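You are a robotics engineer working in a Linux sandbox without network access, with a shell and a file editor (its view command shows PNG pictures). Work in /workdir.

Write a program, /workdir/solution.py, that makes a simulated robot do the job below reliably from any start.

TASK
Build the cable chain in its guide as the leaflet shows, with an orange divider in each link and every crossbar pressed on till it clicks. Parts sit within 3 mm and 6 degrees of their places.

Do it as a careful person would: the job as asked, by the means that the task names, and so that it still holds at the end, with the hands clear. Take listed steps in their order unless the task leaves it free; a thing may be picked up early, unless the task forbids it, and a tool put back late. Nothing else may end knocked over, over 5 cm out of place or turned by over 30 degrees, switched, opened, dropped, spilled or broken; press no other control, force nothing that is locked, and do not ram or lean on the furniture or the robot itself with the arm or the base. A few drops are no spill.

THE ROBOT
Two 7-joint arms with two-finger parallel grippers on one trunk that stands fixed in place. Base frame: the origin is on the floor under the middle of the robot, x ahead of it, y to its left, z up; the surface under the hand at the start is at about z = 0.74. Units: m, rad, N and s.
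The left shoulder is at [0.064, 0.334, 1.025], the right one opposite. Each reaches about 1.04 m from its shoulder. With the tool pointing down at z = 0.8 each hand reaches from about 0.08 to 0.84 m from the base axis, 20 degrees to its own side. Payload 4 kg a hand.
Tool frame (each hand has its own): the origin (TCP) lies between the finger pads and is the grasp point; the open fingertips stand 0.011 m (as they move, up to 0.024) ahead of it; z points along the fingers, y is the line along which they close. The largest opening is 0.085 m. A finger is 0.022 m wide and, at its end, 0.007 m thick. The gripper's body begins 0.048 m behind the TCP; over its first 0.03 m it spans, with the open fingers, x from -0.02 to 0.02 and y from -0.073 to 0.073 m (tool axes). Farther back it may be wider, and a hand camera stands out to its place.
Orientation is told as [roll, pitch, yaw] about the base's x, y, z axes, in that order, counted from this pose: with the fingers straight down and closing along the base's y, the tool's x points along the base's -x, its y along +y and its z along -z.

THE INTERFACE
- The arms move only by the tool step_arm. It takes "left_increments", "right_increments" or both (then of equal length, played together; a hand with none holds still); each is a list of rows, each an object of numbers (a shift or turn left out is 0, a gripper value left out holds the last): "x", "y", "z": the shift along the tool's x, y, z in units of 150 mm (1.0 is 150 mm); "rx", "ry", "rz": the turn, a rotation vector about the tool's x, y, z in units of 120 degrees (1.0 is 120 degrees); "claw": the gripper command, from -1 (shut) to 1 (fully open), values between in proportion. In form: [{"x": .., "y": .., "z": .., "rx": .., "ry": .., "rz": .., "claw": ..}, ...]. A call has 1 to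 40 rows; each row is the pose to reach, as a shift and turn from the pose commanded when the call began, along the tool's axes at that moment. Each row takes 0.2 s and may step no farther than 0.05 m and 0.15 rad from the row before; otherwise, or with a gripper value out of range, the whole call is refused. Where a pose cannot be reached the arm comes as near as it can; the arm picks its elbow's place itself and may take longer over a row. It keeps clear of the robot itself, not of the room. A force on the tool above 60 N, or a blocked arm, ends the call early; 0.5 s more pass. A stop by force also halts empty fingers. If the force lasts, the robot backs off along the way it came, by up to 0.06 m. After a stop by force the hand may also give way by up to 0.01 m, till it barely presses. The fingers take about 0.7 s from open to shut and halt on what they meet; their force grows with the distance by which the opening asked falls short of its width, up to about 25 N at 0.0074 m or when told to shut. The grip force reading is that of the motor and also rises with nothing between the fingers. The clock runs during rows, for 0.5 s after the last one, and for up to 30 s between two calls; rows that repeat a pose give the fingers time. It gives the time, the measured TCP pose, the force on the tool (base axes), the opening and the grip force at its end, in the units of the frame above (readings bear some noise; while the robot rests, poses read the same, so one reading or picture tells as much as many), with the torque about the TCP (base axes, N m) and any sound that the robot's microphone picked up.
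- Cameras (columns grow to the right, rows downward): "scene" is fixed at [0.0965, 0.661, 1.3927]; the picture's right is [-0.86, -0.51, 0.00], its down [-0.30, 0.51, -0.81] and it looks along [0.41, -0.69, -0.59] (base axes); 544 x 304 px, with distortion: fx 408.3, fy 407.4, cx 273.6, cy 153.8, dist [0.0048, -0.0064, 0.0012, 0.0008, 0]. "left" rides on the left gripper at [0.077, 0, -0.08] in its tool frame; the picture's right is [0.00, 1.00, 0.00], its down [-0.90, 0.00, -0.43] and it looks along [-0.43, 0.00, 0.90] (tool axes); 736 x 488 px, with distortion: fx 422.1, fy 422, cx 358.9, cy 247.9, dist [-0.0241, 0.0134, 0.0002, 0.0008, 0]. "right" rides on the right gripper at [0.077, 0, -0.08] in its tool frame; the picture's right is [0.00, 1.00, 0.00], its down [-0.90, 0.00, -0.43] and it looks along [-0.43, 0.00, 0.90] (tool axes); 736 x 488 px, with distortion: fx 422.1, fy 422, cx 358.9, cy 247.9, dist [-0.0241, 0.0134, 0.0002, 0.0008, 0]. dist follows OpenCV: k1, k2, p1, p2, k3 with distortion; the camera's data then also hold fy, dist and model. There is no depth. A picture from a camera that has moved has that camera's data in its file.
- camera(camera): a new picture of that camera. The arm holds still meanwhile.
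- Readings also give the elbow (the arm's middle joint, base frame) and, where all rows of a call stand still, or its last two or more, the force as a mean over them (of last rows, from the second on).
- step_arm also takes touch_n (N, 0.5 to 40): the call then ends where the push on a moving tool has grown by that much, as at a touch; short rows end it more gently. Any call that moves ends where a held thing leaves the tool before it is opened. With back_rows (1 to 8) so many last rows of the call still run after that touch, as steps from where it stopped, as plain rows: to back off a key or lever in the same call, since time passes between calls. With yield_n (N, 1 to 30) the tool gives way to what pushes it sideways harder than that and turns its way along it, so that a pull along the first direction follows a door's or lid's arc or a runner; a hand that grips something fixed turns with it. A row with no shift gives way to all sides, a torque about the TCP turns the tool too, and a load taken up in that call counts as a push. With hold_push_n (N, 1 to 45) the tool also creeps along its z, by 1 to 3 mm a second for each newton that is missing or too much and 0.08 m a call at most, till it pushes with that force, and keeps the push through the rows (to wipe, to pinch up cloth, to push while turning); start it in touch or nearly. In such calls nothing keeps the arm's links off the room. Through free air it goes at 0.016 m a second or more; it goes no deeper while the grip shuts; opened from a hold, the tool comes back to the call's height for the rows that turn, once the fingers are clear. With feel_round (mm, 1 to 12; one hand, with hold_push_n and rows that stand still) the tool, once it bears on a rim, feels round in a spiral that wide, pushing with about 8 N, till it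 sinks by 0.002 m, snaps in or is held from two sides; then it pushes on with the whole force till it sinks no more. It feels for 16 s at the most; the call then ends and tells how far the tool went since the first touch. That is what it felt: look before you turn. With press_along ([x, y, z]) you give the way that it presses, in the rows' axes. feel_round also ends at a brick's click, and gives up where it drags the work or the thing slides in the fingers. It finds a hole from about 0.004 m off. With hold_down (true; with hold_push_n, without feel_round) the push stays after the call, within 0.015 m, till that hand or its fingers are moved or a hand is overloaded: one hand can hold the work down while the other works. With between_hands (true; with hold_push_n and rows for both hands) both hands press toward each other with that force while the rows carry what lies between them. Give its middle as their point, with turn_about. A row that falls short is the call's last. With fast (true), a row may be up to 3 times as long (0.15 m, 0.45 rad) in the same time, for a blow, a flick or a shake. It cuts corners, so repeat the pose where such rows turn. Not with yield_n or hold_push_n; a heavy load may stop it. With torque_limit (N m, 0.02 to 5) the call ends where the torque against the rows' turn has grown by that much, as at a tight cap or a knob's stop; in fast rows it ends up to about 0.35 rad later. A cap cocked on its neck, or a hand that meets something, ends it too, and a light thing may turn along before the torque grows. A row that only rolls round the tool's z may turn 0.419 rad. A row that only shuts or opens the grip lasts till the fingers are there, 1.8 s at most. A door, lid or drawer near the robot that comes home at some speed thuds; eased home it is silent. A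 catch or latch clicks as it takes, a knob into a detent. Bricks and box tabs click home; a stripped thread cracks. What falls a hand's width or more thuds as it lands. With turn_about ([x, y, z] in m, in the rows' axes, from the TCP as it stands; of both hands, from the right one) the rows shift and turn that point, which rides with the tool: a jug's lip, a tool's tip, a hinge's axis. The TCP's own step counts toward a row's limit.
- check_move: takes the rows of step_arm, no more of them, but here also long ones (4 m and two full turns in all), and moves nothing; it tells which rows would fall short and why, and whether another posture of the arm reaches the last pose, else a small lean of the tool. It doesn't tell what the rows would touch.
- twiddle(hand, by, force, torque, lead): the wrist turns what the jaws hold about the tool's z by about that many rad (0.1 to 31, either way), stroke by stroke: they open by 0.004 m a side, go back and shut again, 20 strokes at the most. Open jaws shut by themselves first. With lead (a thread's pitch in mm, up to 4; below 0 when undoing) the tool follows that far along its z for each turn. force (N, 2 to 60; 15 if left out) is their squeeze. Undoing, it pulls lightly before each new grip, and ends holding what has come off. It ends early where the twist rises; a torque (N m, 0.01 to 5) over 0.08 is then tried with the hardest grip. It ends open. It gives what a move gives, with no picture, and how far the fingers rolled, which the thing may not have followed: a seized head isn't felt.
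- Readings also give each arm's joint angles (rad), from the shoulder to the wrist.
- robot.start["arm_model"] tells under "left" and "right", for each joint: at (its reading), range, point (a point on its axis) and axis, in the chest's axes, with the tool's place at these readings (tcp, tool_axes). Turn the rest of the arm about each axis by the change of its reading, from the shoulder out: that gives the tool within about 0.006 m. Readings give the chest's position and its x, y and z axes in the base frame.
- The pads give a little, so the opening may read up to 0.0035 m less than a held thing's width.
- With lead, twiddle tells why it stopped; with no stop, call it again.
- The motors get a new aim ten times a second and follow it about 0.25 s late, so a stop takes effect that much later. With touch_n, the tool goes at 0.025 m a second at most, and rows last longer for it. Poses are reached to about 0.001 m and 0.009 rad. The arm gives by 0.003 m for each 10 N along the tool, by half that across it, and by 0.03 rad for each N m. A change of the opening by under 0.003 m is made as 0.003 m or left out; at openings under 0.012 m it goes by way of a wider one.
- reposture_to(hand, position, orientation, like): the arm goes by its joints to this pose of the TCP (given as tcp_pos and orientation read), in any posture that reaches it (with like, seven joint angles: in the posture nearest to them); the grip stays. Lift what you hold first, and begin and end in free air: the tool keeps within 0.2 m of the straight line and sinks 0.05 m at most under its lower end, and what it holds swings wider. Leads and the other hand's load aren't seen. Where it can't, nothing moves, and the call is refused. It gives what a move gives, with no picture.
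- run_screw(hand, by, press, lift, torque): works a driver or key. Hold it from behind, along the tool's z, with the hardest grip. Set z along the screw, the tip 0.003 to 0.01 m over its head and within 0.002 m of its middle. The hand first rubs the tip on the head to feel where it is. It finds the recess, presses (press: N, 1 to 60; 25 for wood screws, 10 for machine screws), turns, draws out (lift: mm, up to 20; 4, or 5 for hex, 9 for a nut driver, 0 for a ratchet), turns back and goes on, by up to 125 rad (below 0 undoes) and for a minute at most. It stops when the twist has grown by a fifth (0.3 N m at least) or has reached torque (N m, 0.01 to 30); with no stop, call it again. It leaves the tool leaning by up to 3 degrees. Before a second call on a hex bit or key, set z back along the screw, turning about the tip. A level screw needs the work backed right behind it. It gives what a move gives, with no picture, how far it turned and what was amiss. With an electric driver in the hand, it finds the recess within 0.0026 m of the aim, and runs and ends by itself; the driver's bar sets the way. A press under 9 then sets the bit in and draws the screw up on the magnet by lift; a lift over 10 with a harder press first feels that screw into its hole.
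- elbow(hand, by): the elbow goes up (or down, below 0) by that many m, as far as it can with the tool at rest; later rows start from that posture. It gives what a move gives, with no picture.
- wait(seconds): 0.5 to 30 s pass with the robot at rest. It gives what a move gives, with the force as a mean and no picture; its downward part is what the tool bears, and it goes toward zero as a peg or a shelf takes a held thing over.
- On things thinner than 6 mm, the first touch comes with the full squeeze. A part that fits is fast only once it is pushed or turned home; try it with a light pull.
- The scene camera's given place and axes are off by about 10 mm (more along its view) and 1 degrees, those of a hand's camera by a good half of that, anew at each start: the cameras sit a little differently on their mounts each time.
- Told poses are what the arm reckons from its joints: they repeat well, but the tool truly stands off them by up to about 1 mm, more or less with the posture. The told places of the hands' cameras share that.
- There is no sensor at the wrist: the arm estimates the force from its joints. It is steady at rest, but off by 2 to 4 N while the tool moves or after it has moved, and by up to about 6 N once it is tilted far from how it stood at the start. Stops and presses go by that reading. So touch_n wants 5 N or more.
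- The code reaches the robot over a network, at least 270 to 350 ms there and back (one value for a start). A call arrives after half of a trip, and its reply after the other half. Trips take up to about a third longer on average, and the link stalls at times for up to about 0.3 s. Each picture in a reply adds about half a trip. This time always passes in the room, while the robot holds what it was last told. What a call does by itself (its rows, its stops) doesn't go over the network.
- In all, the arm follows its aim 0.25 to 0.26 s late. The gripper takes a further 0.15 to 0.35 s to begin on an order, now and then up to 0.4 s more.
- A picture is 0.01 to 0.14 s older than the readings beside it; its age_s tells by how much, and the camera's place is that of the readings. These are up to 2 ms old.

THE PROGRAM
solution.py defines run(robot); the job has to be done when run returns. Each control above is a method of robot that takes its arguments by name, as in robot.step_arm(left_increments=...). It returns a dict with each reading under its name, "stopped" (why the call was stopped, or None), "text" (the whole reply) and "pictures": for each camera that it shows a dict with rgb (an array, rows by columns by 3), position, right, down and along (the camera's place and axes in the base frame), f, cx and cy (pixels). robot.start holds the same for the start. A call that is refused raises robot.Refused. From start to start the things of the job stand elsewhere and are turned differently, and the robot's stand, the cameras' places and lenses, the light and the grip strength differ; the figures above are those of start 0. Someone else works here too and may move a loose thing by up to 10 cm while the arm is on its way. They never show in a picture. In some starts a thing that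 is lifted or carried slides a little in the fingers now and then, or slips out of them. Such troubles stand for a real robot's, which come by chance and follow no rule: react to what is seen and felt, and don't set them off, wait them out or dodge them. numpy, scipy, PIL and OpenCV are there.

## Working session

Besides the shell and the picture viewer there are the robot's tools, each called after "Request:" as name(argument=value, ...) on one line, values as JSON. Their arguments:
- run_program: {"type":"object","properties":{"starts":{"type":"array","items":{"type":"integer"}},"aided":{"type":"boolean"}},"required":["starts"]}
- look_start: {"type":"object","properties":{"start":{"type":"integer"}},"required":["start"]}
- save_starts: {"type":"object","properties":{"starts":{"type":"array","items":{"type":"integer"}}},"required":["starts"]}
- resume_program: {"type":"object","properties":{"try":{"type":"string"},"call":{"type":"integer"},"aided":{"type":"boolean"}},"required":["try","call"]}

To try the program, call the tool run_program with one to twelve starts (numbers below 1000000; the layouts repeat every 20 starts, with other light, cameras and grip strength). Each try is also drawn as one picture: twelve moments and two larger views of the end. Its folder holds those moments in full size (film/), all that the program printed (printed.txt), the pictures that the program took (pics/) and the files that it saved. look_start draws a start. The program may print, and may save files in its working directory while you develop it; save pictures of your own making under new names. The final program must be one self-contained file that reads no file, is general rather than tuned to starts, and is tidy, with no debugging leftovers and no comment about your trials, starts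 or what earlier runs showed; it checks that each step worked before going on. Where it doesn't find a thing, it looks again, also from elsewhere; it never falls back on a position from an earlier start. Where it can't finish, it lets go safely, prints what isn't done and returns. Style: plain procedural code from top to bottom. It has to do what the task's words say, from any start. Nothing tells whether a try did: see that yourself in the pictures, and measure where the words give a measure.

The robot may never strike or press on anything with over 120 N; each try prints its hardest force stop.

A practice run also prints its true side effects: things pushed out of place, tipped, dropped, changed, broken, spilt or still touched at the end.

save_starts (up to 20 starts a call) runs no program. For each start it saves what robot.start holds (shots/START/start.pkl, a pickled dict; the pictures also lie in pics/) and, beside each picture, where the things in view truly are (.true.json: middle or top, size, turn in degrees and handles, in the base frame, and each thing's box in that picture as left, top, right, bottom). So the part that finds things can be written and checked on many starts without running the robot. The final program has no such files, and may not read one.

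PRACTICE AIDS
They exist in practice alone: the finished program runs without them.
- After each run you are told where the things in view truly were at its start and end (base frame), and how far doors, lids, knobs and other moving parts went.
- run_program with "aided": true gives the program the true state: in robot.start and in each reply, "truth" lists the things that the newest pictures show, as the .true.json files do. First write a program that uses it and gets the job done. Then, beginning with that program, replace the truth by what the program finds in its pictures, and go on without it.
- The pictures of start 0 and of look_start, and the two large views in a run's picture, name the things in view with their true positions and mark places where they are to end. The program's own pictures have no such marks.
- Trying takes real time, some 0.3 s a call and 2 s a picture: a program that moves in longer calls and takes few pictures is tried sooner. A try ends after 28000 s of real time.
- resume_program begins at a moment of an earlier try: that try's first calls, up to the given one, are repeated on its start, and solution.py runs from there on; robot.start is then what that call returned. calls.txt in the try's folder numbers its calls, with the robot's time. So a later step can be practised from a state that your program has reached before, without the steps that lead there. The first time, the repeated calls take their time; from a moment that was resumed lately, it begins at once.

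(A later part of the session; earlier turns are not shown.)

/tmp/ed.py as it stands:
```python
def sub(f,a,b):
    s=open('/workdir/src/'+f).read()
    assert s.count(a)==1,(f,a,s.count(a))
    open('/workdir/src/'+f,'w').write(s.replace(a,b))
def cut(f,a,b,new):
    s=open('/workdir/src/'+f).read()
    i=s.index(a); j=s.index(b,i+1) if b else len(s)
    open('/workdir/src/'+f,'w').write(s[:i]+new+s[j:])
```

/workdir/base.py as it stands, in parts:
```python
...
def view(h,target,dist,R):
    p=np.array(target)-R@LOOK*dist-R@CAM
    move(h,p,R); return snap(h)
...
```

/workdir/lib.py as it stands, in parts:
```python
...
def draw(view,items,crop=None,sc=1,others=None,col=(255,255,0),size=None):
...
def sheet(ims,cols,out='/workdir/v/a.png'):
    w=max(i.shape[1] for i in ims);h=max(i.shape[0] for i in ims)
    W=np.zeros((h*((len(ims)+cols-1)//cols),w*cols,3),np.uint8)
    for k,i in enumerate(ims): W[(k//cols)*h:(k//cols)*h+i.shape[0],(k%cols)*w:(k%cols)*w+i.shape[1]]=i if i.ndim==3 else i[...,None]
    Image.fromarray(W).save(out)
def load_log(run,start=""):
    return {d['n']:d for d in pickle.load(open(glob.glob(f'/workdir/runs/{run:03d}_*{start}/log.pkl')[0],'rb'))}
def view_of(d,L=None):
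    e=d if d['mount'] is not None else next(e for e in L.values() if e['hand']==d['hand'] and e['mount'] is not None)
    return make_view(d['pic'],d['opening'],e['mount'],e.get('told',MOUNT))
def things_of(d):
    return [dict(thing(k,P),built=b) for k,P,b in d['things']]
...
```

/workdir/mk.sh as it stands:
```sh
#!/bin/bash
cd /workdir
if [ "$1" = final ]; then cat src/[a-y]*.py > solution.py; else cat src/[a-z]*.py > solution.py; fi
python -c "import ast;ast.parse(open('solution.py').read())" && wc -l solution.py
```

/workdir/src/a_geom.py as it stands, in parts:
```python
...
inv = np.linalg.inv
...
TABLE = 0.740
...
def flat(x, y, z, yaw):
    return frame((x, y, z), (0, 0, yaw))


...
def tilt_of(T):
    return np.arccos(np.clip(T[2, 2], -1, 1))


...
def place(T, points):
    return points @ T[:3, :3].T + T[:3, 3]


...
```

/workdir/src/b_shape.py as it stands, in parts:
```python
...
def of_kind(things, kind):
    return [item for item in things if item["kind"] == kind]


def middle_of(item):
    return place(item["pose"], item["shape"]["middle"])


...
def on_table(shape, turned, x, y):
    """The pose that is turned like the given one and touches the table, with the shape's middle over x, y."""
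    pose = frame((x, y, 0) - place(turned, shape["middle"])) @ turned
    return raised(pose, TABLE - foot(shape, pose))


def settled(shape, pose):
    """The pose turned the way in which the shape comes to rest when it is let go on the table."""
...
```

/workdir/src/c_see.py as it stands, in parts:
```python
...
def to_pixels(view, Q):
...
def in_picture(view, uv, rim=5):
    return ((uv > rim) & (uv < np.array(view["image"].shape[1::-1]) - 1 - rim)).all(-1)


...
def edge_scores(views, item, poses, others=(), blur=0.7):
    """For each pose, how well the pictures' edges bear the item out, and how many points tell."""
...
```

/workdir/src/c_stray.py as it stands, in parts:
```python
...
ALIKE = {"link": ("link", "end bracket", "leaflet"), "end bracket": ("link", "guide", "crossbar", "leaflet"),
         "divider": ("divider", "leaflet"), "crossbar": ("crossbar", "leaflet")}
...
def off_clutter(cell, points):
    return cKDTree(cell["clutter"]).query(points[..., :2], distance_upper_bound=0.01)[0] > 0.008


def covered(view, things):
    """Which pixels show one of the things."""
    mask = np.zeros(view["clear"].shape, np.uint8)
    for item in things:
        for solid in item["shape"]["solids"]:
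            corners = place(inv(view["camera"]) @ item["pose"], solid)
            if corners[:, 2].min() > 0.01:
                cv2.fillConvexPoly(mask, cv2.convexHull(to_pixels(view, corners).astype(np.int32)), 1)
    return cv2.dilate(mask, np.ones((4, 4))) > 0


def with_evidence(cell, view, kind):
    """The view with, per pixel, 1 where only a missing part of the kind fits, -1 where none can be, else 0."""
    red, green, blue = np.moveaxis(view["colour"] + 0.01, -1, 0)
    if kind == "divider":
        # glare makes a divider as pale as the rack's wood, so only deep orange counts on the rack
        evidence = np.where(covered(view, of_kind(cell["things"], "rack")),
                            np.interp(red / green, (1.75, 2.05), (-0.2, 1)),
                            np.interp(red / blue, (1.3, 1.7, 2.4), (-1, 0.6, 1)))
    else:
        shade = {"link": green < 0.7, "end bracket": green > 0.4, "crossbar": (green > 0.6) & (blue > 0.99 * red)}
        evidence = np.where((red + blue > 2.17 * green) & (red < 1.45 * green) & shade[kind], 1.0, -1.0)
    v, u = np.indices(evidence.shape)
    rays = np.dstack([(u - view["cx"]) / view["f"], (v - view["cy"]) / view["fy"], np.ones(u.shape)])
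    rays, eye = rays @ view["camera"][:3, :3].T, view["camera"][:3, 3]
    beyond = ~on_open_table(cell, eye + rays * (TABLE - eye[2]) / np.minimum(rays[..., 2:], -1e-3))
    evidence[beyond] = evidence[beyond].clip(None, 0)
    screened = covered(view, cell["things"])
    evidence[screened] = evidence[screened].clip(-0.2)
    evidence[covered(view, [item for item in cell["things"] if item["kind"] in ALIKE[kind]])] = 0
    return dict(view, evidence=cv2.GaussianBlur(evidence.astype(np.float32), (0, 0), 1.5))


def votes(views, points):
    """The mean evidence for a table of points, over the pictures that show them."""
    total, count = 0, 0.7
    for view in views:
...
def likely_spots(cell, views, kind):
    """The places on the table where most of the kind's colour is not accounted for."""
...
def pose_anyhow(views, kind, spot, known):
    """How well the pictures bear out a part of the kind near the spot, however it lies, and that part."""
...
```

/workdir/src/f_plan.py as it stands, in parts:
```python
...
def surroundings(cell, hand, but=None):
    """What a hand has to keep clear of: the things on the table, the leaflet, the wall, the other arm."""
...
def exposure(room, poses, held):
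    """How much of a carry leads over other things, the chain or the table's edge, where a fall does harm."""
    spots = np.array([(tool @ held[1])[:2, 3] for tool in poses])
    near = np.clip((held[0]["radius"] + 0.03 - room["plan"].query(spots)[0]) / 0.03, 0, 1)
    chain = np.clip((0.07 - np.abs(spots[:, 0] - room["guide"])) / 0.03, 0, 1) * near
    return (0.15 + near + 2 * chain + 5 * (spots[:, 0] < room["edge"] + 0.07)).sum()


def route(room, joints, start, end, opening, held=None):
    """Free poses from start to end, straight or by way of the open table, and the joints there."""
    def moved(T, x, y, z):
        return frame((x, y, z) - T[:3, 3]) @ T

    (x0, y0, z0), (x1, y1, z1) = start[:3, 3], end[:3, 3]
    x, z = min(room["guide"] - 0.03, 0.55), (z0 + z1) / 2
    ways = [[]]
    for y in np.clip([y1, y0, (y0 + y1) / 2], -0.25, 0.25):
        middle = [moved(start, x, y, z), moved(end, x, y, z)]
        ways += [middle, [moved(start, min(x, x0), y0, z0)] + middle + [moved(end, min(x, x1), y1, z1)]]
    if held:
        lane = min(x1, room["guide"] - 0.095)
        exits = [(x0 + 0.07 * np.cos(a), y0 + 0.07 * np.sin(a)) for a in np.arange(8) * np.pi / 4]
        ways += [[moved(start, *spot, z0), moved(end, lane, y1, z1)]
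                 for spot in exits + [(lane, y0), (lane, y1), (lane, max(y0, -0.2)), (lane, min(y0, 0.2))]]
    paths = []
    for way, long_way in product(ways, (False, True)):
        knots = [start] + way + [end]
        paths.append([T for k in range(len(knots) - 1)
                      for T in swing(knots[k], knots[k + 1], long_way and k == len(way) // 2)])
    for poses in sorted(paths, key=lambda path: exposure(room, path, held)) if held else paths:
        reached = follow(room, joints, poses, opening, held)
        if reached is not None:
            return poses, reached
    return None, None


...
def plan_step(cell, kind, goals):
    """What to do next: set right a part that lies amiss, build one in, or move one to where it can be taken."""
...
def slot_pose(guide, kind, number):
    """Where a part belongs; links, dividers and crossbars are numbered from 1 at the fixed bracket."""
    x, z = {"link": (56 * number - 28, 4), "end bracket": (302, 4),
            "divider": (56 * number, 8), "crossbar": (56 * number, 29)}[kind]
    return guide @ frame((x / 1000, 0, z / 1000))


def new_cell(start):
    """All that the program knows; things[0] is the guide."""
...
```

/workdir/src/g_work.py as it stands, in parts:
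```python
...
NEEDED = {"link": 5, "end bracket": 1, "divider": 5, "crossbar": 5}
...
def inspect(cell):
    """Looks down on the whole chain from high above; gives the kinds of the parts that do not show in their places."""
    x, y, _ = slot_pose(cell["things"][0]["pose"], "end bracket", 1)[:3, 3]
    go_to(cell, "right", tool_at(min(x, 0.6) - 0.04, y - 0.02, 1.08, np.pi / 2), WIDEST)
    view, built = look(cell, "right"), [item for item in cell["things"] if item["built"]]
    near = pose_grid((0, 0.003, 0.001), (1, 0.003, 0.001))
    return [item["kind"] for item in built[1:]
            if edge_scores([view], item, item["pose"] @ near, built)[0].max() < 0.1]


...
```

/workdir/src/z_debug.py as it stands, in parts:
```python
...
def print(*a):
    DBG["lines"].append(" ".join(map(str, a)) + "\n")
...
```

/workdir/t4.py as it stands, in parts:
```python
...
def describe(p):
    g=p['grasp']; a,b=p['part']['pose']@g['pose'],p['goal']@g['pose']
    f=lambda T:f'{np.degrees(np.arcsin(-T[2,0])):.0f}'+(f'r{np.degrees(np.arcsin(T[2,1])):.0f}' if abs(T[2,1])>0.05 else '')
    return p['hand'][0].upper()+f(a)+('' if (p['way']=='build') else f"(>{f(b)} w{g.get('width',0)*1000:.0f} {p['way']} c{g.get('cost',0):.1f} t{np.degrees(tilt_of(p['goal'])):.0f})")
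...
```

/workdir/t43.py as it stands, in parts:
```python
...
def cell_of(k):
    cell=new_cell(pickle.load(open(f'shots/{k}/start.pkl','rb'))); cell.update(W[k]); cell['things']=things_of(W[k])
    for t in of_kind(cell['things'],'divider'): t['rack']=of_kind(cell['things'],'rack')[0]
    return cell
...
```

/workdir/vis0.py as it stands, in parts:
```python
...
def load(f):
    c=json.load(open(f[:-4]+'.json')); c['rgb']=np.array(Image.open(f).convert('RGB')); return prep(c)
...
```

View /workdir/v/a.png

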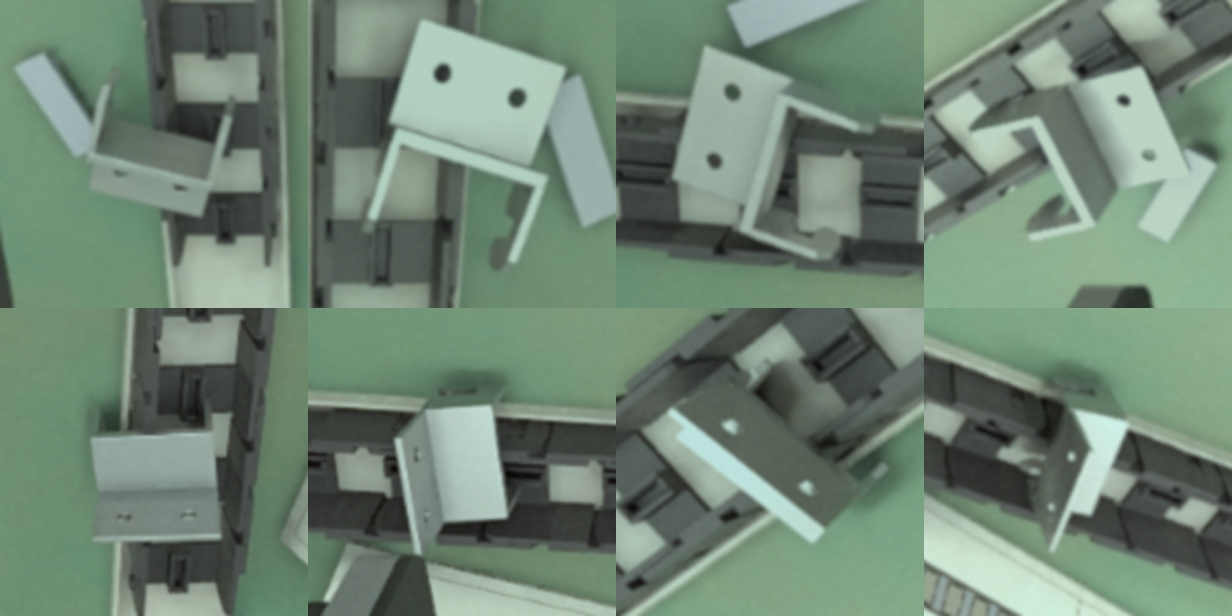

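```bash
cd /workdir; cat > /tmp/p1.py <<'EOF'
exec(open('/tmp/ed.py').read())
cut('c_stray.py','def covered(','def with_evidence','''def covered(view, things, above=0.0):
    """Which pixels show one of the things, or what it has above some height."""
    mask = np.zeros(view["clear"].shape, np.uint8)
    for item in things:
        for solid in item["shape"]["solids"]:
            corners = place(inv(view["camera"]), np.maximum(place(item["pose"], solid), (-1, -1, above)))
            if corners[:, 2].min() > 0.01:
                cv2.fillConvexPoly(mask, cv2.convexHull(to_pixels(view, corners).astype(np.int32)), 1)
    return cv2.dilate(mask, np.ones((4, 4))) > 0


''')
sub('c_stray.py','''if item["kind"] in ALIKE[kind]])] = 0
''','''if item["kind"] in ALIKE[kind]])] = 0
    if kind == "end bracket":
        # on the chain it shows bright against the links, where these stand above the guide's bright rails
        links = covered(view, of_kind(cell["things"], "link"), TABLE + 0.012).astype(np.uint8)
        dark = cv2.erode(links, np.ones((8, 8))) > 0
        evidence[dark] = np.interp(green[dark], (0.35, 0.8), (-0.6, 1))
''')
EOF
python /tmp/p1.py; cat > t49.py <<'EOF'
from lib import *
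ims=[]
for st,ns in ((163,range(180,191)),(168,range(140,151)),(163,range(195,206)),(168,range(151,162)))[int(sys.argv[1])::2]:
    L=load_log(34,st); last=L[max(L)]
    t=[t for n in ns for t in L[n]['truth'] or [] if t['name']=='end bracket'][-1]; p=np.array(t['centre'])
    cell=dict(things=things_of(L[max(ns)+1]),edge=last['bounds'][0],wall=last['bounds'][1],clutter=last['clutter'])
    cell['things']=[i for i in cell['things'] if i['kind']!='end bracket']
    V=[with_evidence(cell,view_of(L[n],L),'end bracket') for n in ns]
    print(st,t)
    R=[]
    for spot in likely_spots(cell,V,'end bracket'):
        s,it=pose_anyhow(V,'end bracket',spot,cell['things']); R.append((s,it))
        print(spot,round(s,2),place(it['pose'],(it['shape']['low']+it['shape']['high'])/2),np.degrees(tilt_of(it['pose'])),flush=True)
    it=max(R,key=lambda r:r[0])[1]; k=0
    for v in V:
        uv=to_pixels(v,place(inv(v['camera']),p))
        if in_picture(v,uv,90) and k<3:
            u,w=uv.astype(int); k+=1
            ims.append(draw(v,[it],(u-90,w-90,u+90,w+90),1.2,others=cell['things']))
            ims.append(cv2.resize(((v['evidence']+1)*127).astype(np.uint8)[w-90:w+90,u-90:u+90][::-1,::-1],None,fx=1.2,fy=1.2))
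sheet(ims,6,f'v/a{sys.argv[1]}.png')
EOF
python t49.py 0 > v/d1.txt & python t49.py 1 > v/d2.txt; wait; cat v/d1.txt v/d2.txt; python -c "
from PIL import Image; import numpy as np
Image.fromarray(np.vstack([np.array(Image.open(f'/workdir/v/a{k}.png')) for k in (0,1)])).save('/workdir/v/a.png')"
```

```text
163 {'name': 'end bracket', 'centre': [0.478, -0.073, 0.795], 'size': [0.076, 0.058, 0.034], 'yaw': -106.0, 'tilt': 0, 'foot_top_z': [0.778, 0.812]}
[ 0.47  -0.088  0.74 ] 0.63 [ 0.478 -0.074  0.795] 0.28868237640386973
[ 0.923 -0.44   0.74 ] 0.16 [ 0.934 -0.42   0.768] 168.08598256258497
[0.915 0.235 0.74 ] 0.11 [0.958 0.225 0.759] 160.68863868883207
[ 0.913 -0.295  0.74 ] 0.24 [ 0.943 -0.318  0.762] 170.0089176109453
[0.508 0.407 0.74 ] 0.3 [0.515 0.429 0.763] 170.8685879543329
[0.39 0.4  0.74] 0.29 [0.378 0.433 0.759] 170.1552708680006
163 {'name': 'end bracket', 'centre': [0.478, -0.073, 0.795], 'size': [0.076, 0.058, 0.034], 'yaw': -106.0, 'tilt': 0, 'foot_top_z': [0.778, 0.812]}
[0.915 0.292 0.74 ] 0.35 [0.944 0.278 0.759] 165.02333167507112
[0.948 0.402 0.74 ] 0.14 [0.938 0.381 0.762] 155.66116004663994
[ 0.47  -0.088  0.74 ] 0.64 [ 0.478 -0.074  0.795] 0.4163496684868872
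[ 0.918 -0.448  0.74 ] 0.21 [ 0.942 -0.451  0.762] 169.78787651851795
[0.373 0.4   0.74 ] 0.52 [0.377 0.451 0.754] 163.68229542016238
[0.51  0.407 0.74 ] 0.26 [0.511 0.416 0.774] 165.50737446997556
168 {'name': 'end bracket', 'centre': [0.63, -0.098, 0.783], 'size': [0.076, 0.058, 0.034], 'yaw': 180.0, 'tilt': 91, 'foot_top_z': [0.74, 0.826]}
[ 0.628 -0.1    0.74 ] 0.49 [ 0.63  -0.098  0.782] 91.54788893207953
[0.68  0.092 0.74 ] 0.03 [0.646 0.094 0.776] 43.00437795455961
[0.905 0.422 0.74 ] 0.24 [0.904 0.426 0.78 ] 134.2105006073462
168 {'name': 'end bracket', 'centre': [0.63, -0.098, 0.783], 'size': [0.076, 0.058, 0.034], 'yaw': 180.0, 'tilt': 91, 'foot_top_z': [0.74, 0.826]}
[ 0.63  -0.103  0.74 ] 0.55 [ 0.63  -0.098  0.783] 91.50205316537154
[0.683 0.092 0.74 ] 0.03 [0.642 0.091 0.782] 88.23489260391707
[0.895 0.42  0.74 ] 0.28 [0.89  0.479 0.762] 171.56536670402912
[0.525 0.355 0.74 ] 0.29 [0.525 0.401 0.754] 167.68922842657483
```

View /workdir/v/a.png

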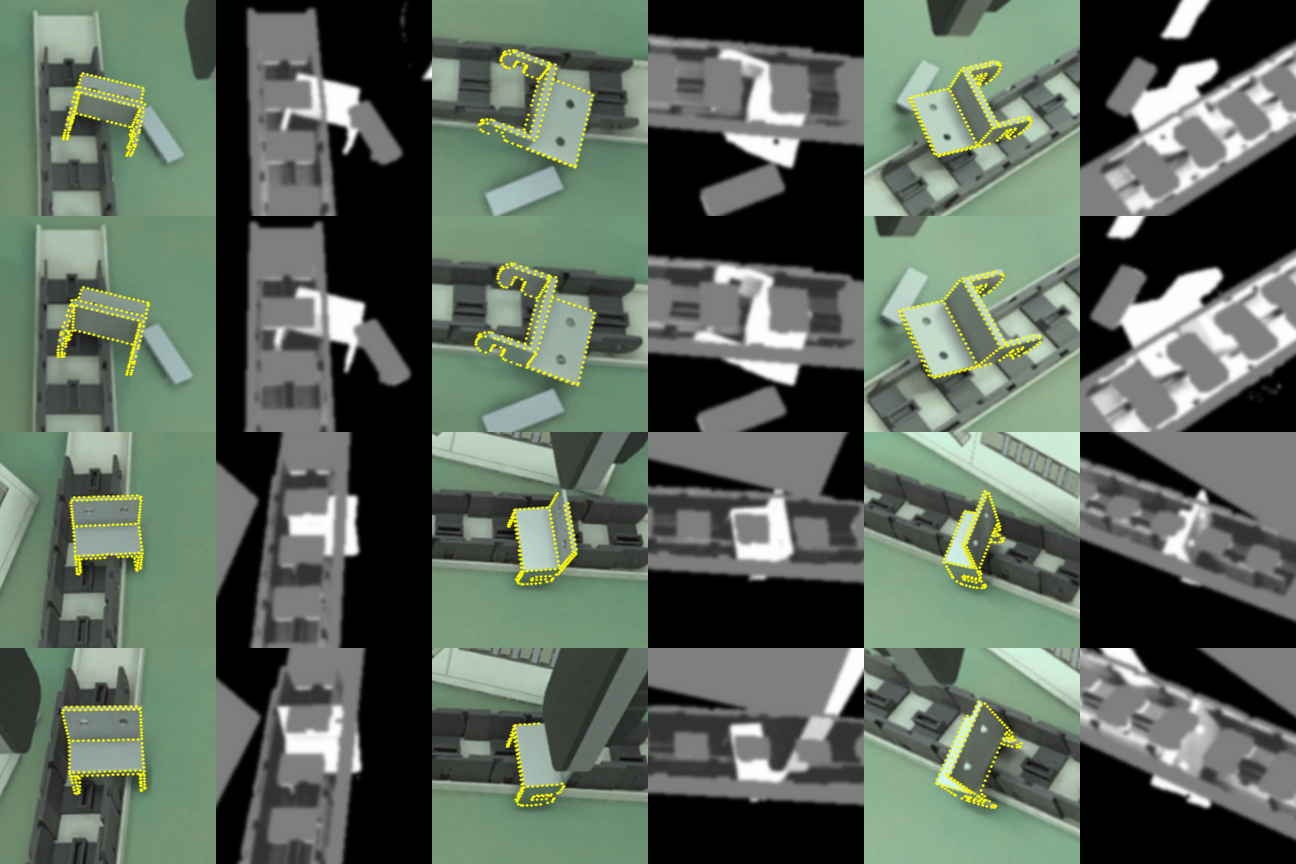

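```bash
cd /workdir; cat > t50.py <<'EOF'
from t4 import *
st,ns=((163,range(180,191)),(168,range(140,151)))[int(sys.argv[1])]
L=load_log(34,st); last=L[max(L)]
cell=new_cell(pickle.load(open(f'shots/{st%20}/start.pkl','rb')))
cell.update(things=things_of(L[max(ns)+1]),edge=last['bounds'][0],wall=last['bounds'][1],clutter=last['clutter'])
cell['things']=[i for i in cell['things'] if i['kind']!='end bracket']
for t in of_kind(cell['things'],'divider'): t['rack']=of_kind(cell['things'],'rack')[0]
V=[with_evidence(cell,view_of(L[n],L),'end bracket') for n in ns]
R=[pose_anyhow(V,'end bracket',spot,cell['things']) for spot in likely_spots(cell,V,'end bracket')]
print([(round(s,2),bool(off_clutter(cell,middle_of(i)))) for s,i in R])
it=max(R,key=lambda r:r[0])[1]; cell['things'].append(it)
g=slot_pose(cell['things'][0]['pose'],'end bracket',1); t0=time.time()
for tr in range(4):
    p=plan_step(cell,'end bracket',[g])
    if not p: print('NONE'); break
    print(describe(p),time.time()-t0)
    q=p['part']
    if p['way']=='build':
        print(np.array([(T@inv(p['grasp']['pose']))[:3,3] for T in p['carry']]), g[:3,3]); break
    q['pose']=on_table(q['shape'],settled(q['shape'],p['goal']),*place(p['goal'],q['shape']['middle'])[:2])
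EOF
python t50.py 0 > v/d1.txt 2>&1 & python t50.py 1 > v/d2.txt 2>&1; wait; cat v/d1.txt v/d2.txt; grep -B3 "end bracket 1: TEST" runs/034_start163/full.txt runs/034_start168/full.txt
```

```text
[(np.float64(0.63), True), (np.float64(0.16), True), (np.float64(0.11), False), (np.float64(0.24), False), (np.float64(0.3), False), (np.float64(0.29), False)]
R0(>-0 w58 move c0.0 t0) 0.8968729972839355
R-0 1.2355101108551025
[[ 0.345  0.026  0.795]
 [ 0.321  0.001  0.795]
 [ 0.338 -0.032  0.795]
 [ 0.355 -0.065  0.795]
 [ 0.373 -0.097  0.795]
 [ 0.39  -0.13   0.795]
 [ 0.408 -0.163  0.795]
 [ 0.44  -0.163  0.795]
 [ 0.472 -0.163  0.795]
 [ 0.503 -0.163  0.795]] [ 0.503 -0.163  0.744]
[(np.float64(0.49), True), (np.float64(0.03), True), (np.float64(0.24), True)]
L24r9(>-56 w58 turn c1.9 t12) 6.5866076946258545
R-0 6.9039857387542725
[[ 0.49   0.035  0.795]
 [ 0.49   0.     0.795]
 [ 0.501 -0.035  0.795]
 [ 0.513 -0.071  0.795]
 [ 0.524 -0.106  0.795]
 [ 0.535 -0.142  0.795]
 [ 0.546 -0.177  0.795]
 [ 0.558 -0.212  0.795]
 [ 0.59  -0.212  0.795]
 [ 0.621 -0.212  0.795]
 [ 0.653 -0.212  0.795]] [ 0.653 -0.212  0.744]
runs/034_start163/full.txt-== t1867 end bracket at [0.39 0.24] left lean -0 build
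runs/034_start163/full.txt-  #179 spot True [-0.8   0.01 -0.07] 0.72
runs/034_start163/full.txt-   feel 8 short 0.2 off [ 0.17 -0.24] F [0.8, 0.8, 0.8]  
runs/034_start163/full.txt:end bracket 1: TEST DROP at row 9/11 [ 0.5  -0.15]
--
runs/034_start168/full.txt-== t1419 end bracket at [0.62 0.21] right lean -23 build
runs/034_start168/full.txt-  #139 spot True [ 0.06  0.53 -0.04] 0.67
runs/034_start168/full.txt-   feel 8 short -0.1 off [-0.4   0.18] F [-0.4, -2.1, 1.6]  
runs/034_start168/full.txt:end bracket 1: TEST DROP at row 16/18 [ 0.65 -0.21]
```

```bash
cd /workdir; cat > t51.py <<'EOF'
from t4 import *
for st,n in ((163,179),(168,139)):
    L=load_log(34,st); last=L[n]
    cell=new_cell(pickle.load(open(f'shots/{st%20}/start.pkl','rb')))
    cell.update(things=things_of(last),edge=last['bounds'][0],wall=last['bounds'][1],clutter=last['clutter'])
    for t in of_kind(cell['things'],'divider'): t['rack']=of_kind(cell['things'],'rack')[0]
    g=slot_pose(cell['things'][0]['pose'],'end bracket',1)
    import lib
    p=plan_step(cell,'end bracket',[g]); print(describe(p))
    print(np.array([(T@inv(p['grasp']['pose']))[:2,3] for T in p['carry']]).T, g[:3,3])
    room=surroundings(cell,p['hand'],but=p['part']); held=(p['part']['shape'],inv(p['grasp']['pose']))
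    print('expo',exposure(room,p['carry'],held))
    print([(t['kind'][0],t['pose'][:2,3].round(2).tolist()) for t in cell['things'] if not t['built']])
    ex=lib.exposure; E=[]
    lib.exposure=lambda r,P,h:(E.append((ex(r,P,h),len(P))),E[-1][0])[1]
    lib.plan_step(cell,'end bracket',[g]); lib.exposure=ex
    print(sorted((round(a,1),b) for a,b in E[:38])[:14])
EOF
python t51.py
```

```text
L-0
[[ 0.403  0.413  0.423  0.433  0.443  0.453  0.463  0.473  0.483  0.493  0.503]
 [ 0.202  0.165  0.129  0.092  0.055  0.019 -0.018 -0.054 -0.09  -0.127 -0.163]] [ 0.503 -0.163  0.744]
expo 24.15685988421529
[('l', [0.64, -0.07]), ('r', [0.48, -0.3]), ('d', [0.56, -0.32]), ('d', [0.52, -0.31]), ('d', [0.48, -0.3]), ('d', [0.44, -0.29]), ('d', [0.4, -0.28]), ('e', [0.39, 0.24]), ('c', [0.29, -0.4]), ('c', [0.57, -0.4]), ('c', [0.42, -0.07]), ('c', [0.66, -0.35]), ('c', [0.31, -0.11])]
[(np.float64(14.3), 14), (np.float64(14.9), 16), (np.float64(15.0), 17), (np.float64(16.6), 14), (np.float64(17.1), 14), (np.float64(17.1), 14), (np.float64(17.1), 17), (np.float64(17.3), 14), (np.float64(21.4), 14), (np.float64(21.9), 17), (np.float64(23.8), 22), (np.float64(24.2), 11), (np.float64(28.7), 42), (np.float64(29.2), 16)]
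R-23
[[ 0.584  0.547  0.548  0.548  0.549  0.549  0.55   0.559  0.569  0.578  0.587  0.597  0.606  0.616  0.625  0.634  0.644  0.653]
 [ 0.212  0.212  0.211  0.211  0.211  0.211  0.211  0.172  0.134  0.096  0.057  0.019 -0.02  -0.058 -0.097 -0.135 -0.173 -0.212]] [ 0.653 -0.212  0.744]
expo 26.237760021009848
[('l', [0.76, 0.03]), ('r', [0.58, -0.32]), ('d', [0.66, -0.32]), ('d', [0.62, -0.32]), ('d', [0.58, -0.32]), ('d', [0.53, -0.32]), ('d', [0.49, -0.32]), ('e', [0.62, 0.21]), ('c', [0.57, -0.4]), ('c', [0.67, -0.39]), ('c', [0.43, -0.34]), ('c', [0.76, -0.32]), ('c', [0.82, -0.36])]
[(np.float64(15.9), 22), (np.float64(17.2), 16), (np.float64(17.8), 22), (np.float64(17.9), 16), (np.float64(17.9), 16), (np.float64(18.3), 22), (np.float64(18.4), 16), (np.float64(19.8), 17), (np.float64(21.3), 58), (np.float64(21.9), 15), (np.float64(26.2), 18), (np.float64(26.3), 17), (np.float64(27.3), 18), (np.float64(28.2), 19)]
```

```bash
cd /workdir; cat > t52.py <<'EOF'
from t43 import *
tot=0
for k in map(int,sys.argv[1:]):
    cell=cell_of(k); out=''; t0=time.time()
    for kind,n in [(a,j+1) for a,c in NEEDED.items() for j in range(c)]:
        G=slot_pose(cell['things'][0]['pose'],kind,n); goals=[G]+([G@flat(0,0,0,np.pi)] if kind in('divider','crossbar') else [])
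        for tr in range(5):
            p=plan_step(cell,kind,goals)
            if not p: out+=' NONE'; break
            S=np.array([(T@inv(p['grasp']['pose']))[:3,3] for T in p['carry']]); Lc=place(inv(cell['things'][0]['pose']),S)
            over=int(((np.abs(Lc[:,1])<0.05)&(Lc[:,0]>-0.05)&(Lc[:,0]<(0.056*n if kind=='link' else 0.34))).sum()); tot+=over
            out+=f' {kind[0]}{p["hand"][0].upper()}{over}/{len(S)}'+('' if p['way']=='build' else '*')
            part=p['part']; part['pose']=p['goal']; part['built']=(p['way']=='build'); part.pop('rack',None)
            if p['way']=='build': break
    print(k,f'{time.time()-t0:.0f}s',out,flush=True)
print(tot)
EOF
python t52.py 0 1 2 3 4 5 6 7 8 9 > v/d1.txt 2>&1 & python t52.py 10 11 12 13 14 15 16 17 18 19 > v/d2.txt 2>&1; wait; cat v/d1.txt v/d2.txt
```

```text
0 20s  lL2/33 lL2/18 lL2/17 lR2/19 lR2/17 eL13/29 dR2/15 dR2/12 dR2/11 dR2/9 dR2/8 cR2/17 cR4/9 cR5/9 cR2/13 cR2/14
1 24s  lR0/10* lL2/35 lL3/4 lR2/16 lR2/33 lR2/14 eR2/18 dR2/15 dR2/14 dR2/12 dR2/11 dR2/9 cR2/14 cR2/27 cR2/14 cR0/15* cR2/9 cR0/2* cR3/16* cR2/10
2 29s  lR0/11* lL2/6 lL4/11 lL4/11 lR2/18 lR2/19 eR2/29 dR2/17 dR2/14 dR2/12 dR2/9 dR2/8 cL2/10 cR2/20 cR2/16 cR2/18 cR0/15* cR2/7
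3 106s  lL2/17 lL2/17 lL5/30 lR2/17 lR2/11 eL5/11 dR2/13 dR2/12 dR2/12 dR2/10 dR2/5 cL2/14 cL2/6 cR2/20 cR2/15 cR0/36* cR2/13
4 10s  lL2/32 lL2/16 lR2/7 lR2/4 lR4/11 eR2/17 dR2/13 dR2/12 dR2/11 dR2/9 dR2/4 cR2/15 cR2/14 cR2/15 cR2/19 cR0/12* cR2/9
5 9s  lL3/30 lL2/31 lL2/29 lR2/18 lR2/23 eR5/11 dR2/14 dR2/12 dR2/10 dR2/9 dR2/8 cR5/30 cR2/14 cR2/18 cR2/16 cR9/38
6 8s  lL2/30 lL2/12 lR2/24 lR2/28 lR2/15 eL2/23 dR2/17 dR2/15 dR2/12 dR2/9 dR2/8 cR4/6 cR2/12 cR2/17 cR2/11 cR2/14
7 7s  lL2/29 lR2/13 lR2/22 lR3/8 lR2/17 eL2/21 dR2/15 dR2/12 dR2/10 dR2/9 dR2/8 cR2/16 cR2/23 cR2/18 cR2/11 cR2/12
8 9s  lL2/24 lL2/17 lR2/16 lR2/16 lR2/17 eR6/18 dR2/14 dR2/12 dR2/11 dR2/12 dR2/4 cR2/17 cR2/42 cR8/23 cR2/13 cR2/20
9 14s  lL3/7 lL2/35 lL2/17 lR2/18 lR2/17 eL2/41 dR2/15 dR2/12 dR2/10 dR2/9 dR2/7 cR2/14 cR2/19 cR2/41 cR2/12 cR3/17* cR2/11
383
10 9s  lL2/34 lL2/4 lR2/29 lR2/22 lR2/28 eR2/15 dR2/13 dR2/12 dR2/11 dR2/10 dR2/5 cR2/16 cR2/12 cR4/10 cR2/13 cR2/15
11 31s  lL3/22 lL2/35 lR2/17 lR2/3 lR2/39 eR2/16 dR3/14 dR2/13 dR2/11 dR2/9 dR2/8 cR4/9 cR2/10 cR2/16 cR2/13 cR0/25* cR2/8
12 9s  lL2/14 lL2/18 lL2/16 lR2/17 lR2/16 eL2/16 dR2/15 dR2/12 dR2/10 dR2/9 dR2/8 cR2/23 cR2/44 cR2/14 cR2/43 cR3/14* cR2/8
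13 12s  lL2/24 lL2/18 lL2/13 lR2/15 lR2/17 eL2/18 dR2/17 dR2/14 dR2/11 dR2/9 dR2/7 cR5/22 cR5/15 cR2/44 cR2/43 cR0/14* cR2/13
14 18s  lL2/16 lL2/27 lR2/17 lR2/18 lR2/43 eL0/14* eR2/34 dR2/20 dR2/17 dR2/13 dR2/12 dR2/11 cR2/13 cR2/42 cR4/13 cR2/27 cR2/36
15 13s  lL2/14 lL2/16 lL2/15 lR2/17 lR2/15 eL2/22 dR2/14 dR2/13 dR2/12 dR2/12 dR2/10 cR2/17 cR2/17 cR2/14 cR2/26 cR3/11* cR2/8
16 43s  lL2/17 lL2/16 lR2/13 lR2/17 lR2/17 eL10/39 dR2/14 dR2/14 dR2/11 dR2/10 dR2/8 cR3/14 cR2/19 cR2/13 cR2/35 cR0/13* cR2/11
17 17s  lL2/15 lL2/17 lR2/17 lR2/18 lR0/13* lR2/22 eL0/11* eR2/17 dR2/30 dR2/13 dR2/13 dR2/11 dR2/9 cL2/12 cR2/38 cR2/17 cR2/35 cR2/17
18 112s  lL2/15 lL2/19 lL2/15 lR2/7 lR2/29 eL5/14 dR2/15 dR2/12 dR2/10 dR2/8 dR2/7 cR2/44 cR2/45 cR2/42 cR2/16 cR0/26* cR2/9
19 16s  lL2/7 lL2/12 lL2/18 lR2/16 lR2/18 eR2/17 dR2/43 dR2/13 dR2/13 dR2/12 dR2/10 cL2/12 cR2/28 cR2/47 cR7/19 cR2/31
357
```

```bash
cd /workdir; cp src/f_plan.py /tmp/f_plan.bak; cat > /tmp/p1.py <<'EOF'
exec(open('/tmp/ed.py').read())
sub('f_plan.py','''        ways += [[moved(start, *spot, z0), moved(end, lane, y1, z1)]
                 for spot in exits + [(lane, y0), (lane, y1), (lane, max(y0, -0.2)), (lane, min(y0, 0.2))]]
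''','''        exits += [(lane, y0), (lane, y1), (lane, max(y0, -0.2)), (lane, min(y0, 0.2))]
        ways += [[moved(start, *spot, z0), moved(end, lane, y, z1)]
                 for spot, y in product(exits, (y1, y1 + 0.25 * (y0 - y1)))]
''')
sub('g_work.py','''    return [item["kind"] for item in built[1:]
            if edge_scores([view], item, item["pose"] @ near, built)[0].max() < 0.1]
''','''    rated = [(item, *edge_scores([view], item, item["pose"] @ near, built)) for item in built[1:]]
    return [item["kind"] for item, scores, count in rated if count and scores.max() < 0.1]
''')
EOF
python /tmp/p1.py; python t52.py 0 1 2 3 4 5 6 7 8 9 > v/d1.txt 2>&1 & python t52.py 10 11 12 13 14 15 16 17 18 19 > v/d2.txt 2>&1; wait; cat v/d1.txt v/d2.txt
```

```text
0 19s  lL2/33 lL2/18 lL2/17 lR2/19 lR2/17 eL3/38 dR2/15 dR2/12 dR2/9 dR2/7 dR2/7 cR2/17 cR4/9 cR5/9 cR2/13 cR2/14
1 27s  lR0/10* lL2/35 lL3/4 lR2/16 lR2/33 lR2/14 eR3/16 dR2/15 dR2/14 dR2/12 dR2/11 dR2/9 cR2/14 cR2/27 cR2/14 cR0/15* cR2/9 cR0/2* cR3/16* cR2/10
2 29s  lR0/10* lL2/6 lL4/11 lL4/11 lR2/18 lR2/19 eR2/29 dR2/17 dR3/13 dR2/11 dR2/8 dR2/8 cL2/10 cR2/20 cR2/16 cR2/18 cR0/15* cR2/7
3 99s  lL2/17 lL2/17 lL5/30 lR2/17 lR2/11 eL3/15 dR2/13 dR2/12 dR2/9 dR2/9 dR2/5 cL2/14 cL2/6 cR2/20 cR2/15 cR0/36* cR2/13
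4 9s  lL2/32 lL2/16 lR2/7 lR2/4 lR4/11 eR2/17 dR2/13 dR2/12 dR2/11 dR2/8 dR2/4 cR2/15 cR2/14 cR2/15 cR2/19 cR0/13* cR2/9
5 9s  lL3/30 lL2/31 lL2/29 lR2/18 lR2/23 eR5/11 dR2/14 dR2/12 dR2/9 dR2/9 dR2/8 cR5/30 cR2/14 cR2/18 cR2/16 cR9/38
6 8s  lL2/30 lL2/12 lR2/24 lR2/28 lR2/15 eL2/23 dR2/17 dR2/15 dR2/10 dR2/8 dR2/8 cR4/6 cR2/12 cR2/17 cR2/10 cR2/14
7 7s  lL2/29 lR2/13 lR2/22 lR3/8 lR2/17 eL2/21 dR2/15 dR2/12 dR2/9 dR2/7 dR2/8 cR2/16 cR2/23 cR2/18 cR2/11 cR2/12
8 8s  lL2/24 lL2/17 lR2/16 lR2/16 lR2/17 eR3/14 dR2/14 dR2/12 dR2/11 dR2/8 dR2/4 cR2/17 cR2/42 cR6/23 cR2/11 cR2/20
9 14s  lL2/12 lL2/35 lL2/17 lR2/18 lR2/17 eL2/41 dR2/15 dR2/12 dR2/8 dR2/7 dR2/7 cR2/14 cR2/19 cR2/41 cR2/12 cR2/16* cR2/11
366
10 9s  lL2/34 lL2/4 lR2/29 lR2/22 lR2/28 eR2/15 dR2/13 dR2/12 dR2/9 dR2/8 dR2/5 cR2/16 cR2/11 cR4/10 cR2/13 cR2/13
11 32s  lL3/22 lL2/35 lR2/17 lR2/3 lR2/39 eR2/16 dR3/14 dR2/13 dR2/9 dR2/7 dR2/8 cR4/9 cR2/9 cR2/16 cR2/13 cR0/25* cR2/8
12 10s  lL2/14 lL2/18 lL2/16 lR2/17 lR2/16 eL2/16 dR2/15 dR2/12 dR2/8 dR2/8 dR2/7 cR2/23 cR2/44 cR2/14 cR2/43 cR3/16* cR2/7
13 12s  lL2/24 lL2/18 lL2/13 lR2/15 lR2/17 eL2/18 dR2/17 dR2/14 dR2/9 dR2/8 dR2/7 cR5/22 cR5/15 cR2/44 cR2/43 cR0/14* cR2/13
14 23s  lL2/16 lL2/27 lR2/17 lR2/18 lR2/43 eL0/14* eR2/34 dR2/20 dR2/17 dR2/13 dR2/12 dR2/11 cR2/13 cR2/42 cR4/13 cR2/27 cR2/36
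15 12s  lL2/14 lL2/16 lL2/15 lR2/17 lR2/15 eL2/22 dR2/14 dR2/13 dR2/10 dR2/12 dR2/8 cR2/17 cR2/17 cR2/14 cR2/26 cR3/10* cR2/7
16 41s  lL2/17 lL2/16 lR2/13 lR2/17 lR2/17 eL3/32 dR2/14 dR2/14 dR2/10 dR2/8 dR2/7 cR3/14 cR2/19 cR2/13 cR2/35 cR0/14* cR2/11
17 17s  lL2/15 lL2/17 lR2/17 lR2/18 lR0/13* lR2/22 eL0/11* eR2/17 dR2/30 dR2/13 dR2/13 dR2/11 dR2/7 cL2/12 cR2/38 cR2/17 cR2/35 cR2/9
18 110s  lL2/15 lL2/19 lL2/15 lR2/7 lR2/29 eL5/14 dR2/15 dR2/12 dR2/9 dR2/7 dR2/7 cR2/44 cR2/45 cR2/42 cR2/16 cR0/26* cR2/9
19 17s  lL2/8 lL2/12 lL2/18 lR2/16 lR2/18 eR3/15 dR2/43 dR2/13 dR2/13 dR2/8 dR2/10 cL2/12 cR2/28 cR2/47 cR7/19 cR2/31
351
```

```bash
cd /workdir; sed -i 's/^DROP = .*/DROP = {"end bracket": 0.8, "divider": 0.25, "crossbar": 0.3}/' src/z_debug.py; ./mk.sh; awk 'length>120' src/[a-y]*.py
```

```text
1917 solution.py
```

Request:
run_program(starts=[203,208,212,216], aided=true)

```text
start 203: the program ran to its end; ended at 1265 s after 453 calls; force stops 0; side effects: none; picture: runs/035_start203/film.png
truly, at the start (base frame, m): chain link middle [0.562, 0.287, 0.757], turned -180.0 degrees; divider middle [0.398, -0.283, 0.763], turned -101.0 degrees; chain link middle [0.584, 0.043, 0.757], turned 95.0 degrees; divider middle [0.439, -0.292, 0.763], turned -101.0 degrees; chain link middle [0.403, 0.109, 0.757], turned 178.0 degrees; divider middle [0.48, -0.3, 0.763], turned -101.0 degrees; chain link middle [0.378, 0.016, 0.757], turned 5.0 degrees; divider middle [0.521, -0.308, 0.763], turned -101.0 degrees; chain link middle [0.398, -0.407, 0.757], turned -88.0 degrees; divider middle [0.562, -0.317, 0.763], turned -101.0 degrees; end bracket middle [0.394, 0.24, 0.757], turned -161.0 degrees; crossbar middle [0.29, -0.394, 0.747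], turned 105.0 degrees; crossbar middle [0.659, -0.352, 0.747], turned 155.0 degrees; crossbar middle [0.423, -0.072, 0.747], turned -156.0 degrees; crossbar middle [0.314, -0.106, 0.747], turned 66.0 degrees; crossbar middle [0.565, -0.402, 0.747], turned 82.0 degrees
truly, at the end (base frame, m): chain link middle [0.503, 0.112, 0.761], turned -90.0 degrees; divider middle [0.504, 0.084, 0.763], turned -90.0 degrees; chain link middle [0.504, -0.057, 0.761], turned -90.0 degrees; divider middle [0.504, 0.027, 0.763], turned -90.0 degrees; chain link middle [0.504, 0.056, 0.761], turned -90.0 degrees; divider middle [0.504, -0.029, 0.763], turned -90.0 degrees; chain link middle [0.504, -0.001, 0.761], turned -90.0 degrees; divider middle [0.504, -0.085, 0.763], turned -90.0 degrees; chain link middle [0.504, -0.113, 0.761], turned -90.0 degrees; divider middle [0.504, -0.141, 0.763], turned -90.0 degrees; end bracket middle [0.504, -0.163, 0.761], turned -90.0 degrees; crossbar middle [0.29, -0.394, 0.747], turned 105.0 degrees; crossbar middle [0.659, -0.352, 0.747], turned 155.0 degrees; crossbar middle [0.398, -0.073, 0.747], turned -164.0 degrees; crossbar middle [0.314, -0.106, 0.747], turned 66.0 degrees; crossbar middle [0.565, -0.402, 0.747], turned 82.0 degrees
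link 3: the link has slipped
end bracket 1: TEST DROP at row 13/15 [ 0.5  -0.15]
not found: end bracket
divider 5: the divider does not sit right
a move was refused: 1.0023529411764702 is not a number from -1 to 1
a move was refused: 1.0023529411764702 is not a number from -1 to 1
a move was refused: 1.0023529411764702 is not a number from -1 to 1
Stopped: the right hand cannot be taken out of the way.
Not done: divider 5, crossbar 1, crossbar 2, crossbar 3, crossbar 4, crossbar 5

start 208: the program ran to its end; ended at 1931 s after 711 calls; force stops 0; side effects: none; picture: runs/035_start208/film.png
truly, at the start (base frame, m): chain link middle [0.507, 0.196, 0.757], turned 56.0 degrees; divider middle [0.493, -0.322, 0.763], turned -90.0 degrees; chain link middle [0.536, 0.04, 0.757], turned 3.0 degrees; divider middle [0.535, -0.322, 0.763], turned -90.0 degrees; chain link middle [0.5, -0.052, 0.757], turned -174.0 degrees; divider middle [0.577, -0.322, 0.763], turned -90.0 degrees; chain link middle [0.509, -0.154, 0.757], turned -175.0 degrees; divider middle [0.619, -0.323, 0.763], turned -90.0 degrees; chain link middle [0.557, -0.256, 0.757], turned 179.0 degrees; divider middle [0.661, -0.323, 0.763], turned -90.0 degrees; end bracket middle [0.621, 0.212, 0.757], turned -122.0 degrees; crossbar middle [0.672, -0.386, 0.747], turned -126.0 degrees; crossbar middle [0.824, -0.361, 0.747], turned 130.0 degrees; crossbar middle [0.429, -0.336, 0.747], turned -21.0 degrees; crossbar middle [0.571, -0.401, 0.747], turned -178.0 degrees; crossbar middle [0.762, -0.316, 0.747], turned -162.0 degrees
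truly, at the end (base frame, m): chain link middle [0.653, 0.062, 0.761], turned -89.0 degrees; divider middle [0.654, 0.034, 0.763], turned -89.0 degrees; chain link middle [0.654, 0.006, 0.761], turned -90.0 degrees; divider middle [0.654, -0.134, 0.763], turned -90.0 degrees; chain link middle [0.654, -0.049, 0.761], turned -90.0 degrees; divider middle [0.654, -0.021, 0.763], turned -90.0 degrees; chain link middle [0.654, -0.105, 0.761], turned -89.0 degrees; divider middle [0.654, -0.189, 0.763], turned -90.0 degrees; chain link middle [0.654, -0.161, 0.761], turned -90.0 degrees; divider middle [0.654, -0.077, 0.763], turned -90.0 degrees; end bracket middle [0.654, -0.211, 0.761], turned -90.0 degrees; crossbar middle [0.654, -0.133, 0.776], turned -90.0 degrees; crossbar middle [0.654, -0.077, 0.776], turned -90.0 degrees; crossbar middle [0.654, -0.022, 0.776], turned -90.0 degrees; crossbar middle [0.654, -0.189, 0.776], turned -90.0 degrees; crossbar middle [0.654, 0.034, 0.776], turned -90.0 degrees
truly, parts that move: brown mailer right inner wall turns from 90 (shut) to 0 (open) degrees: 0 at the start, 0 to 0 on the way, 0 at the end; brown mailer right front ear turns from 90 (shut) to 0 (open) degrees: -0 at the start, -0 to -0 on the way, -0 at the end; brown mailer right wall top turns from 90 (shut) to 0 (open) degrees: 0 at the start, 0 to 0 on the way, 0 at the end
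link 3: the link is not in the fingers
end bracket 1: TEST DROP at row 12/14 [ 0.65 -0.21]
divider 1: TEST DROP at row 11/13 [0.65 0.03]
divider 1: the divider is not in the fingers
divider 1: the right arm was stopped: stopped in row 8 (right hand): the held thing left the tool; the commanded pose is now the measured one
The chain is built.
inspect l0.40/165 l0.40/187 l0.41/162 l0.29/133 l0.40/164 e0.59/150 d0.47/14 d0.40/13 d0.60/13 d0.40/13 c0.73/87 c0.72/89 c0.70/60 c0.63/60 c0.71/57 d0.45/13

start 212: the program ran to its end; ended at 1873 s after 680 calls; force stops 0; side effects: none; picture: runs/035_start212/film.png
truly, at the start (base frame, m): chain link middle [0.443, 0.212, 0.757], turned -23.0 degrees; divider middle [0.454, -0.28, 0.763], turned -90.0 degrees; chain link middle [0.415, 0.068, 0.757], turned 8.0 degrees; divider middle [0.496, -0.28, 0.763], turned -90.0 degrees; chain link middle [0.486, -0.025, 0.757], turned -171.0 degrees; divider middle [0.538, -0.28, 0.763], turned -90.0 degrees; chain link middle [0.458, -0.11, 0.757], turned 5.0 degrees; divider middle [0.58, -0.28, 0.763], turned -90.0 degrees; chain link middle [0.422, -0.207, 0.757], turned -173.0 degrees; divider middle [0.622, -0.28, 0.763], turned -90.0 degrees; end bracket middle [0.57, 0.278, 0.757], turned -116.0 degrees; crossbar middle [0.59, -0.354, 0.747], turned 150.0 degrees; crossbar middle [0.423, -0.383, 0.747], turned -161.0 degrees; crossbar middle [0.791, -0.349, 0.747], turned -89.0 degrees; crossbar middle [0.698, -0.251, 0.747], turned 157.0 degrees; crossbar middle [0.5, -0.405, 0.747], turned 151.0 degrees
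truly, at the end (base frame, m): chain link middle [0.603, 0.112, 0.761], turned -90.0 degrees; divider middle [0.603, 0.083, 0.763], turned 90.0 degrees; chain link middle [0.603, 0.055, 0.761], turned -90.0 degrees; divider middle [0.603, 0.027, 0.763], turned -89.0 degrees; chain link middle [0.604, -0.001, 0.761], turned -90.0 degrees; divider middle [0.603, -0.141, 0.763], turned -90.0 degrees; chain link middle [0.603, -0.057, 0.761], turned -90.0 degrees; divider middle [0.603, -0.085, 0.763], turned -91.0 degrees; chain link middle [0.603, -0.113, 0.761], turned -90.0 degrees; divider middle [0.603, -0.029, 0.763], turned -91.0 degrees; end bracket middle [0.602, -0.163, 0.761], turned -90.0 degrees; crossbar middle [0.603, 0.027, 0.776], turned 90.0 degrees; crossbar middle [0.604, -0.029, 0.776], turned -90.0 degrees; crossbar middle [0.603, -0.141, 0.776], turned -90.0 degrees; crossbar middle [0.603, 0.084, 0.776], turned -90.0 degrees; crossbar middle [0.603, -0.085, 0.776], turned 90.0 degrees
divider 1: TEST DROP at row 11/13 [0.6  0.08]
divider 3: TEST DROP at row 9/11 [ 0.6  -0.03]
crossbar 4: TEST DROP at row 41/43 [ 0.6  -0.08]
The chain is built.
inspect l0.52/189 l0.50/174 l0.50/165 l0.39/133 l0.49/169 e0.75/143 d0.54/14 d0.44/17 d0.61/12 d0.26/13 c0.61/62 c0.55/61 c0.63/61 d0.56/15 c0.64/88 c0.64/90

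start 216: the program ran to its end; ended at 1376 s after 517 calls; force stops 0; side effects: none; picture: runs/035_start216/film.png
truly, at the start (base frame, m): chain link middle [0.328, 0.147, 0.757], turned -8.0 degrees; divider middle [0.365, -0.365, 0.763], turned -87.0 degrees; chain link middle [0.375, -0.029, 0.757], turned -32.0 degrees; divider middle [0.407, -0.363, 0.763], turned -87.0 degrees; chain link middle [0.523, 0.191, 0.757], turned -3.0 degrees; divider middle [0.449, -0.36, 0.763], turned -87.0 degrees; chain link middle [0.322, -0.158, 0.757], turned 179.0 degrees; divider middle [0.491, -0.358, 0.763], turned -87.0 degrees; chain link middle [0.358, -0.265, 0.757], turned 176.0 degrees; divider middle [0.533, -0.356, 0.763], turned -87.0 degrees; end bracket middle [0.447, 0.29, 0.757], turned 114.0 degrees; crossbar middle [0.407, -0.437, 0.747], turned -90.0 degrees; crossbar middle [0.506, -0.469, 0.747], turned 136.0 degrees; crossbar middle [0.67, -0.344, 0.747], turned -154.0 degrees; crossbar middle [0.33, -0.477, 0.747], turned -43.0 degrees; crossbar middle [0.544, -0.275, 0.747], turned 139.0 degrees
truly, at the end (base frame, m): chain link middle [0.504, 0.006, 0.761], turned -90.0 degrees; divider middle [0.504, -0.191, 0.763], turned -89.0 degrees; chain link middle [0.504, -0.05, 0.761], turned -90.0 degrees; divider middle [0.504, -0.135, 0.763], turned -90.0 degrees; chain link middle [0.504, 0.062, 0.761], turned -89.0 degrees; divider middle [0.504, -0.079, 0.763], turned -90.0 degrees; chain link middle [0.504, -0.107, 0.761], turned -90.0 degrees; divider middle [0.504, -0.022, 0.763], turned -90.0 degrees; chain link middle [0.504, -0.163, 0.761], turned -90.0 degrees; divider middle [0.504, 0.034, 0.763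], turned 91.0 degrees; end bracket middle [0.504, -0.213, 0.761], turned -90.0 degrees; crossbar middle [0.504, -0.078, 0.776], turned -90.0 degrees; crossbar middle [0.504, -0.135, 0.776], turned -90.0 degrees; crossbar middle [0.504, -0.022, 0.776], turned -90.0 degrees; crossbar middle [0.504, -0.191, 0.776], turned -90.0 degrees; crossbar middle [0.504, 0.034, 0.776], turned 91.0 degrees
truly, parts that move: brown mailer right inner wall turns from 90 (shut) to 0 (open) degrees: 0 at the start, 0 to 0 on the way, 0 at the end
end bracket 1: TEST DROP at row 30/32 [ 0.5 -0.2]
divider 1: TEST DROP at row 15/17 [0.5  0.03]
The chain is built.
inspect l0.44/165 l0.48/189 l0.47/170 l0.48/174 l0.36/133 e0.74/144 d0.42/14 d0.59/13 d0.58/12 d0.08/13 c0.63/88 c0.55/62 c0.61/90 c0.65/61 c0.61/62 d0.46/14
The last look does not show one divider in its place.
```

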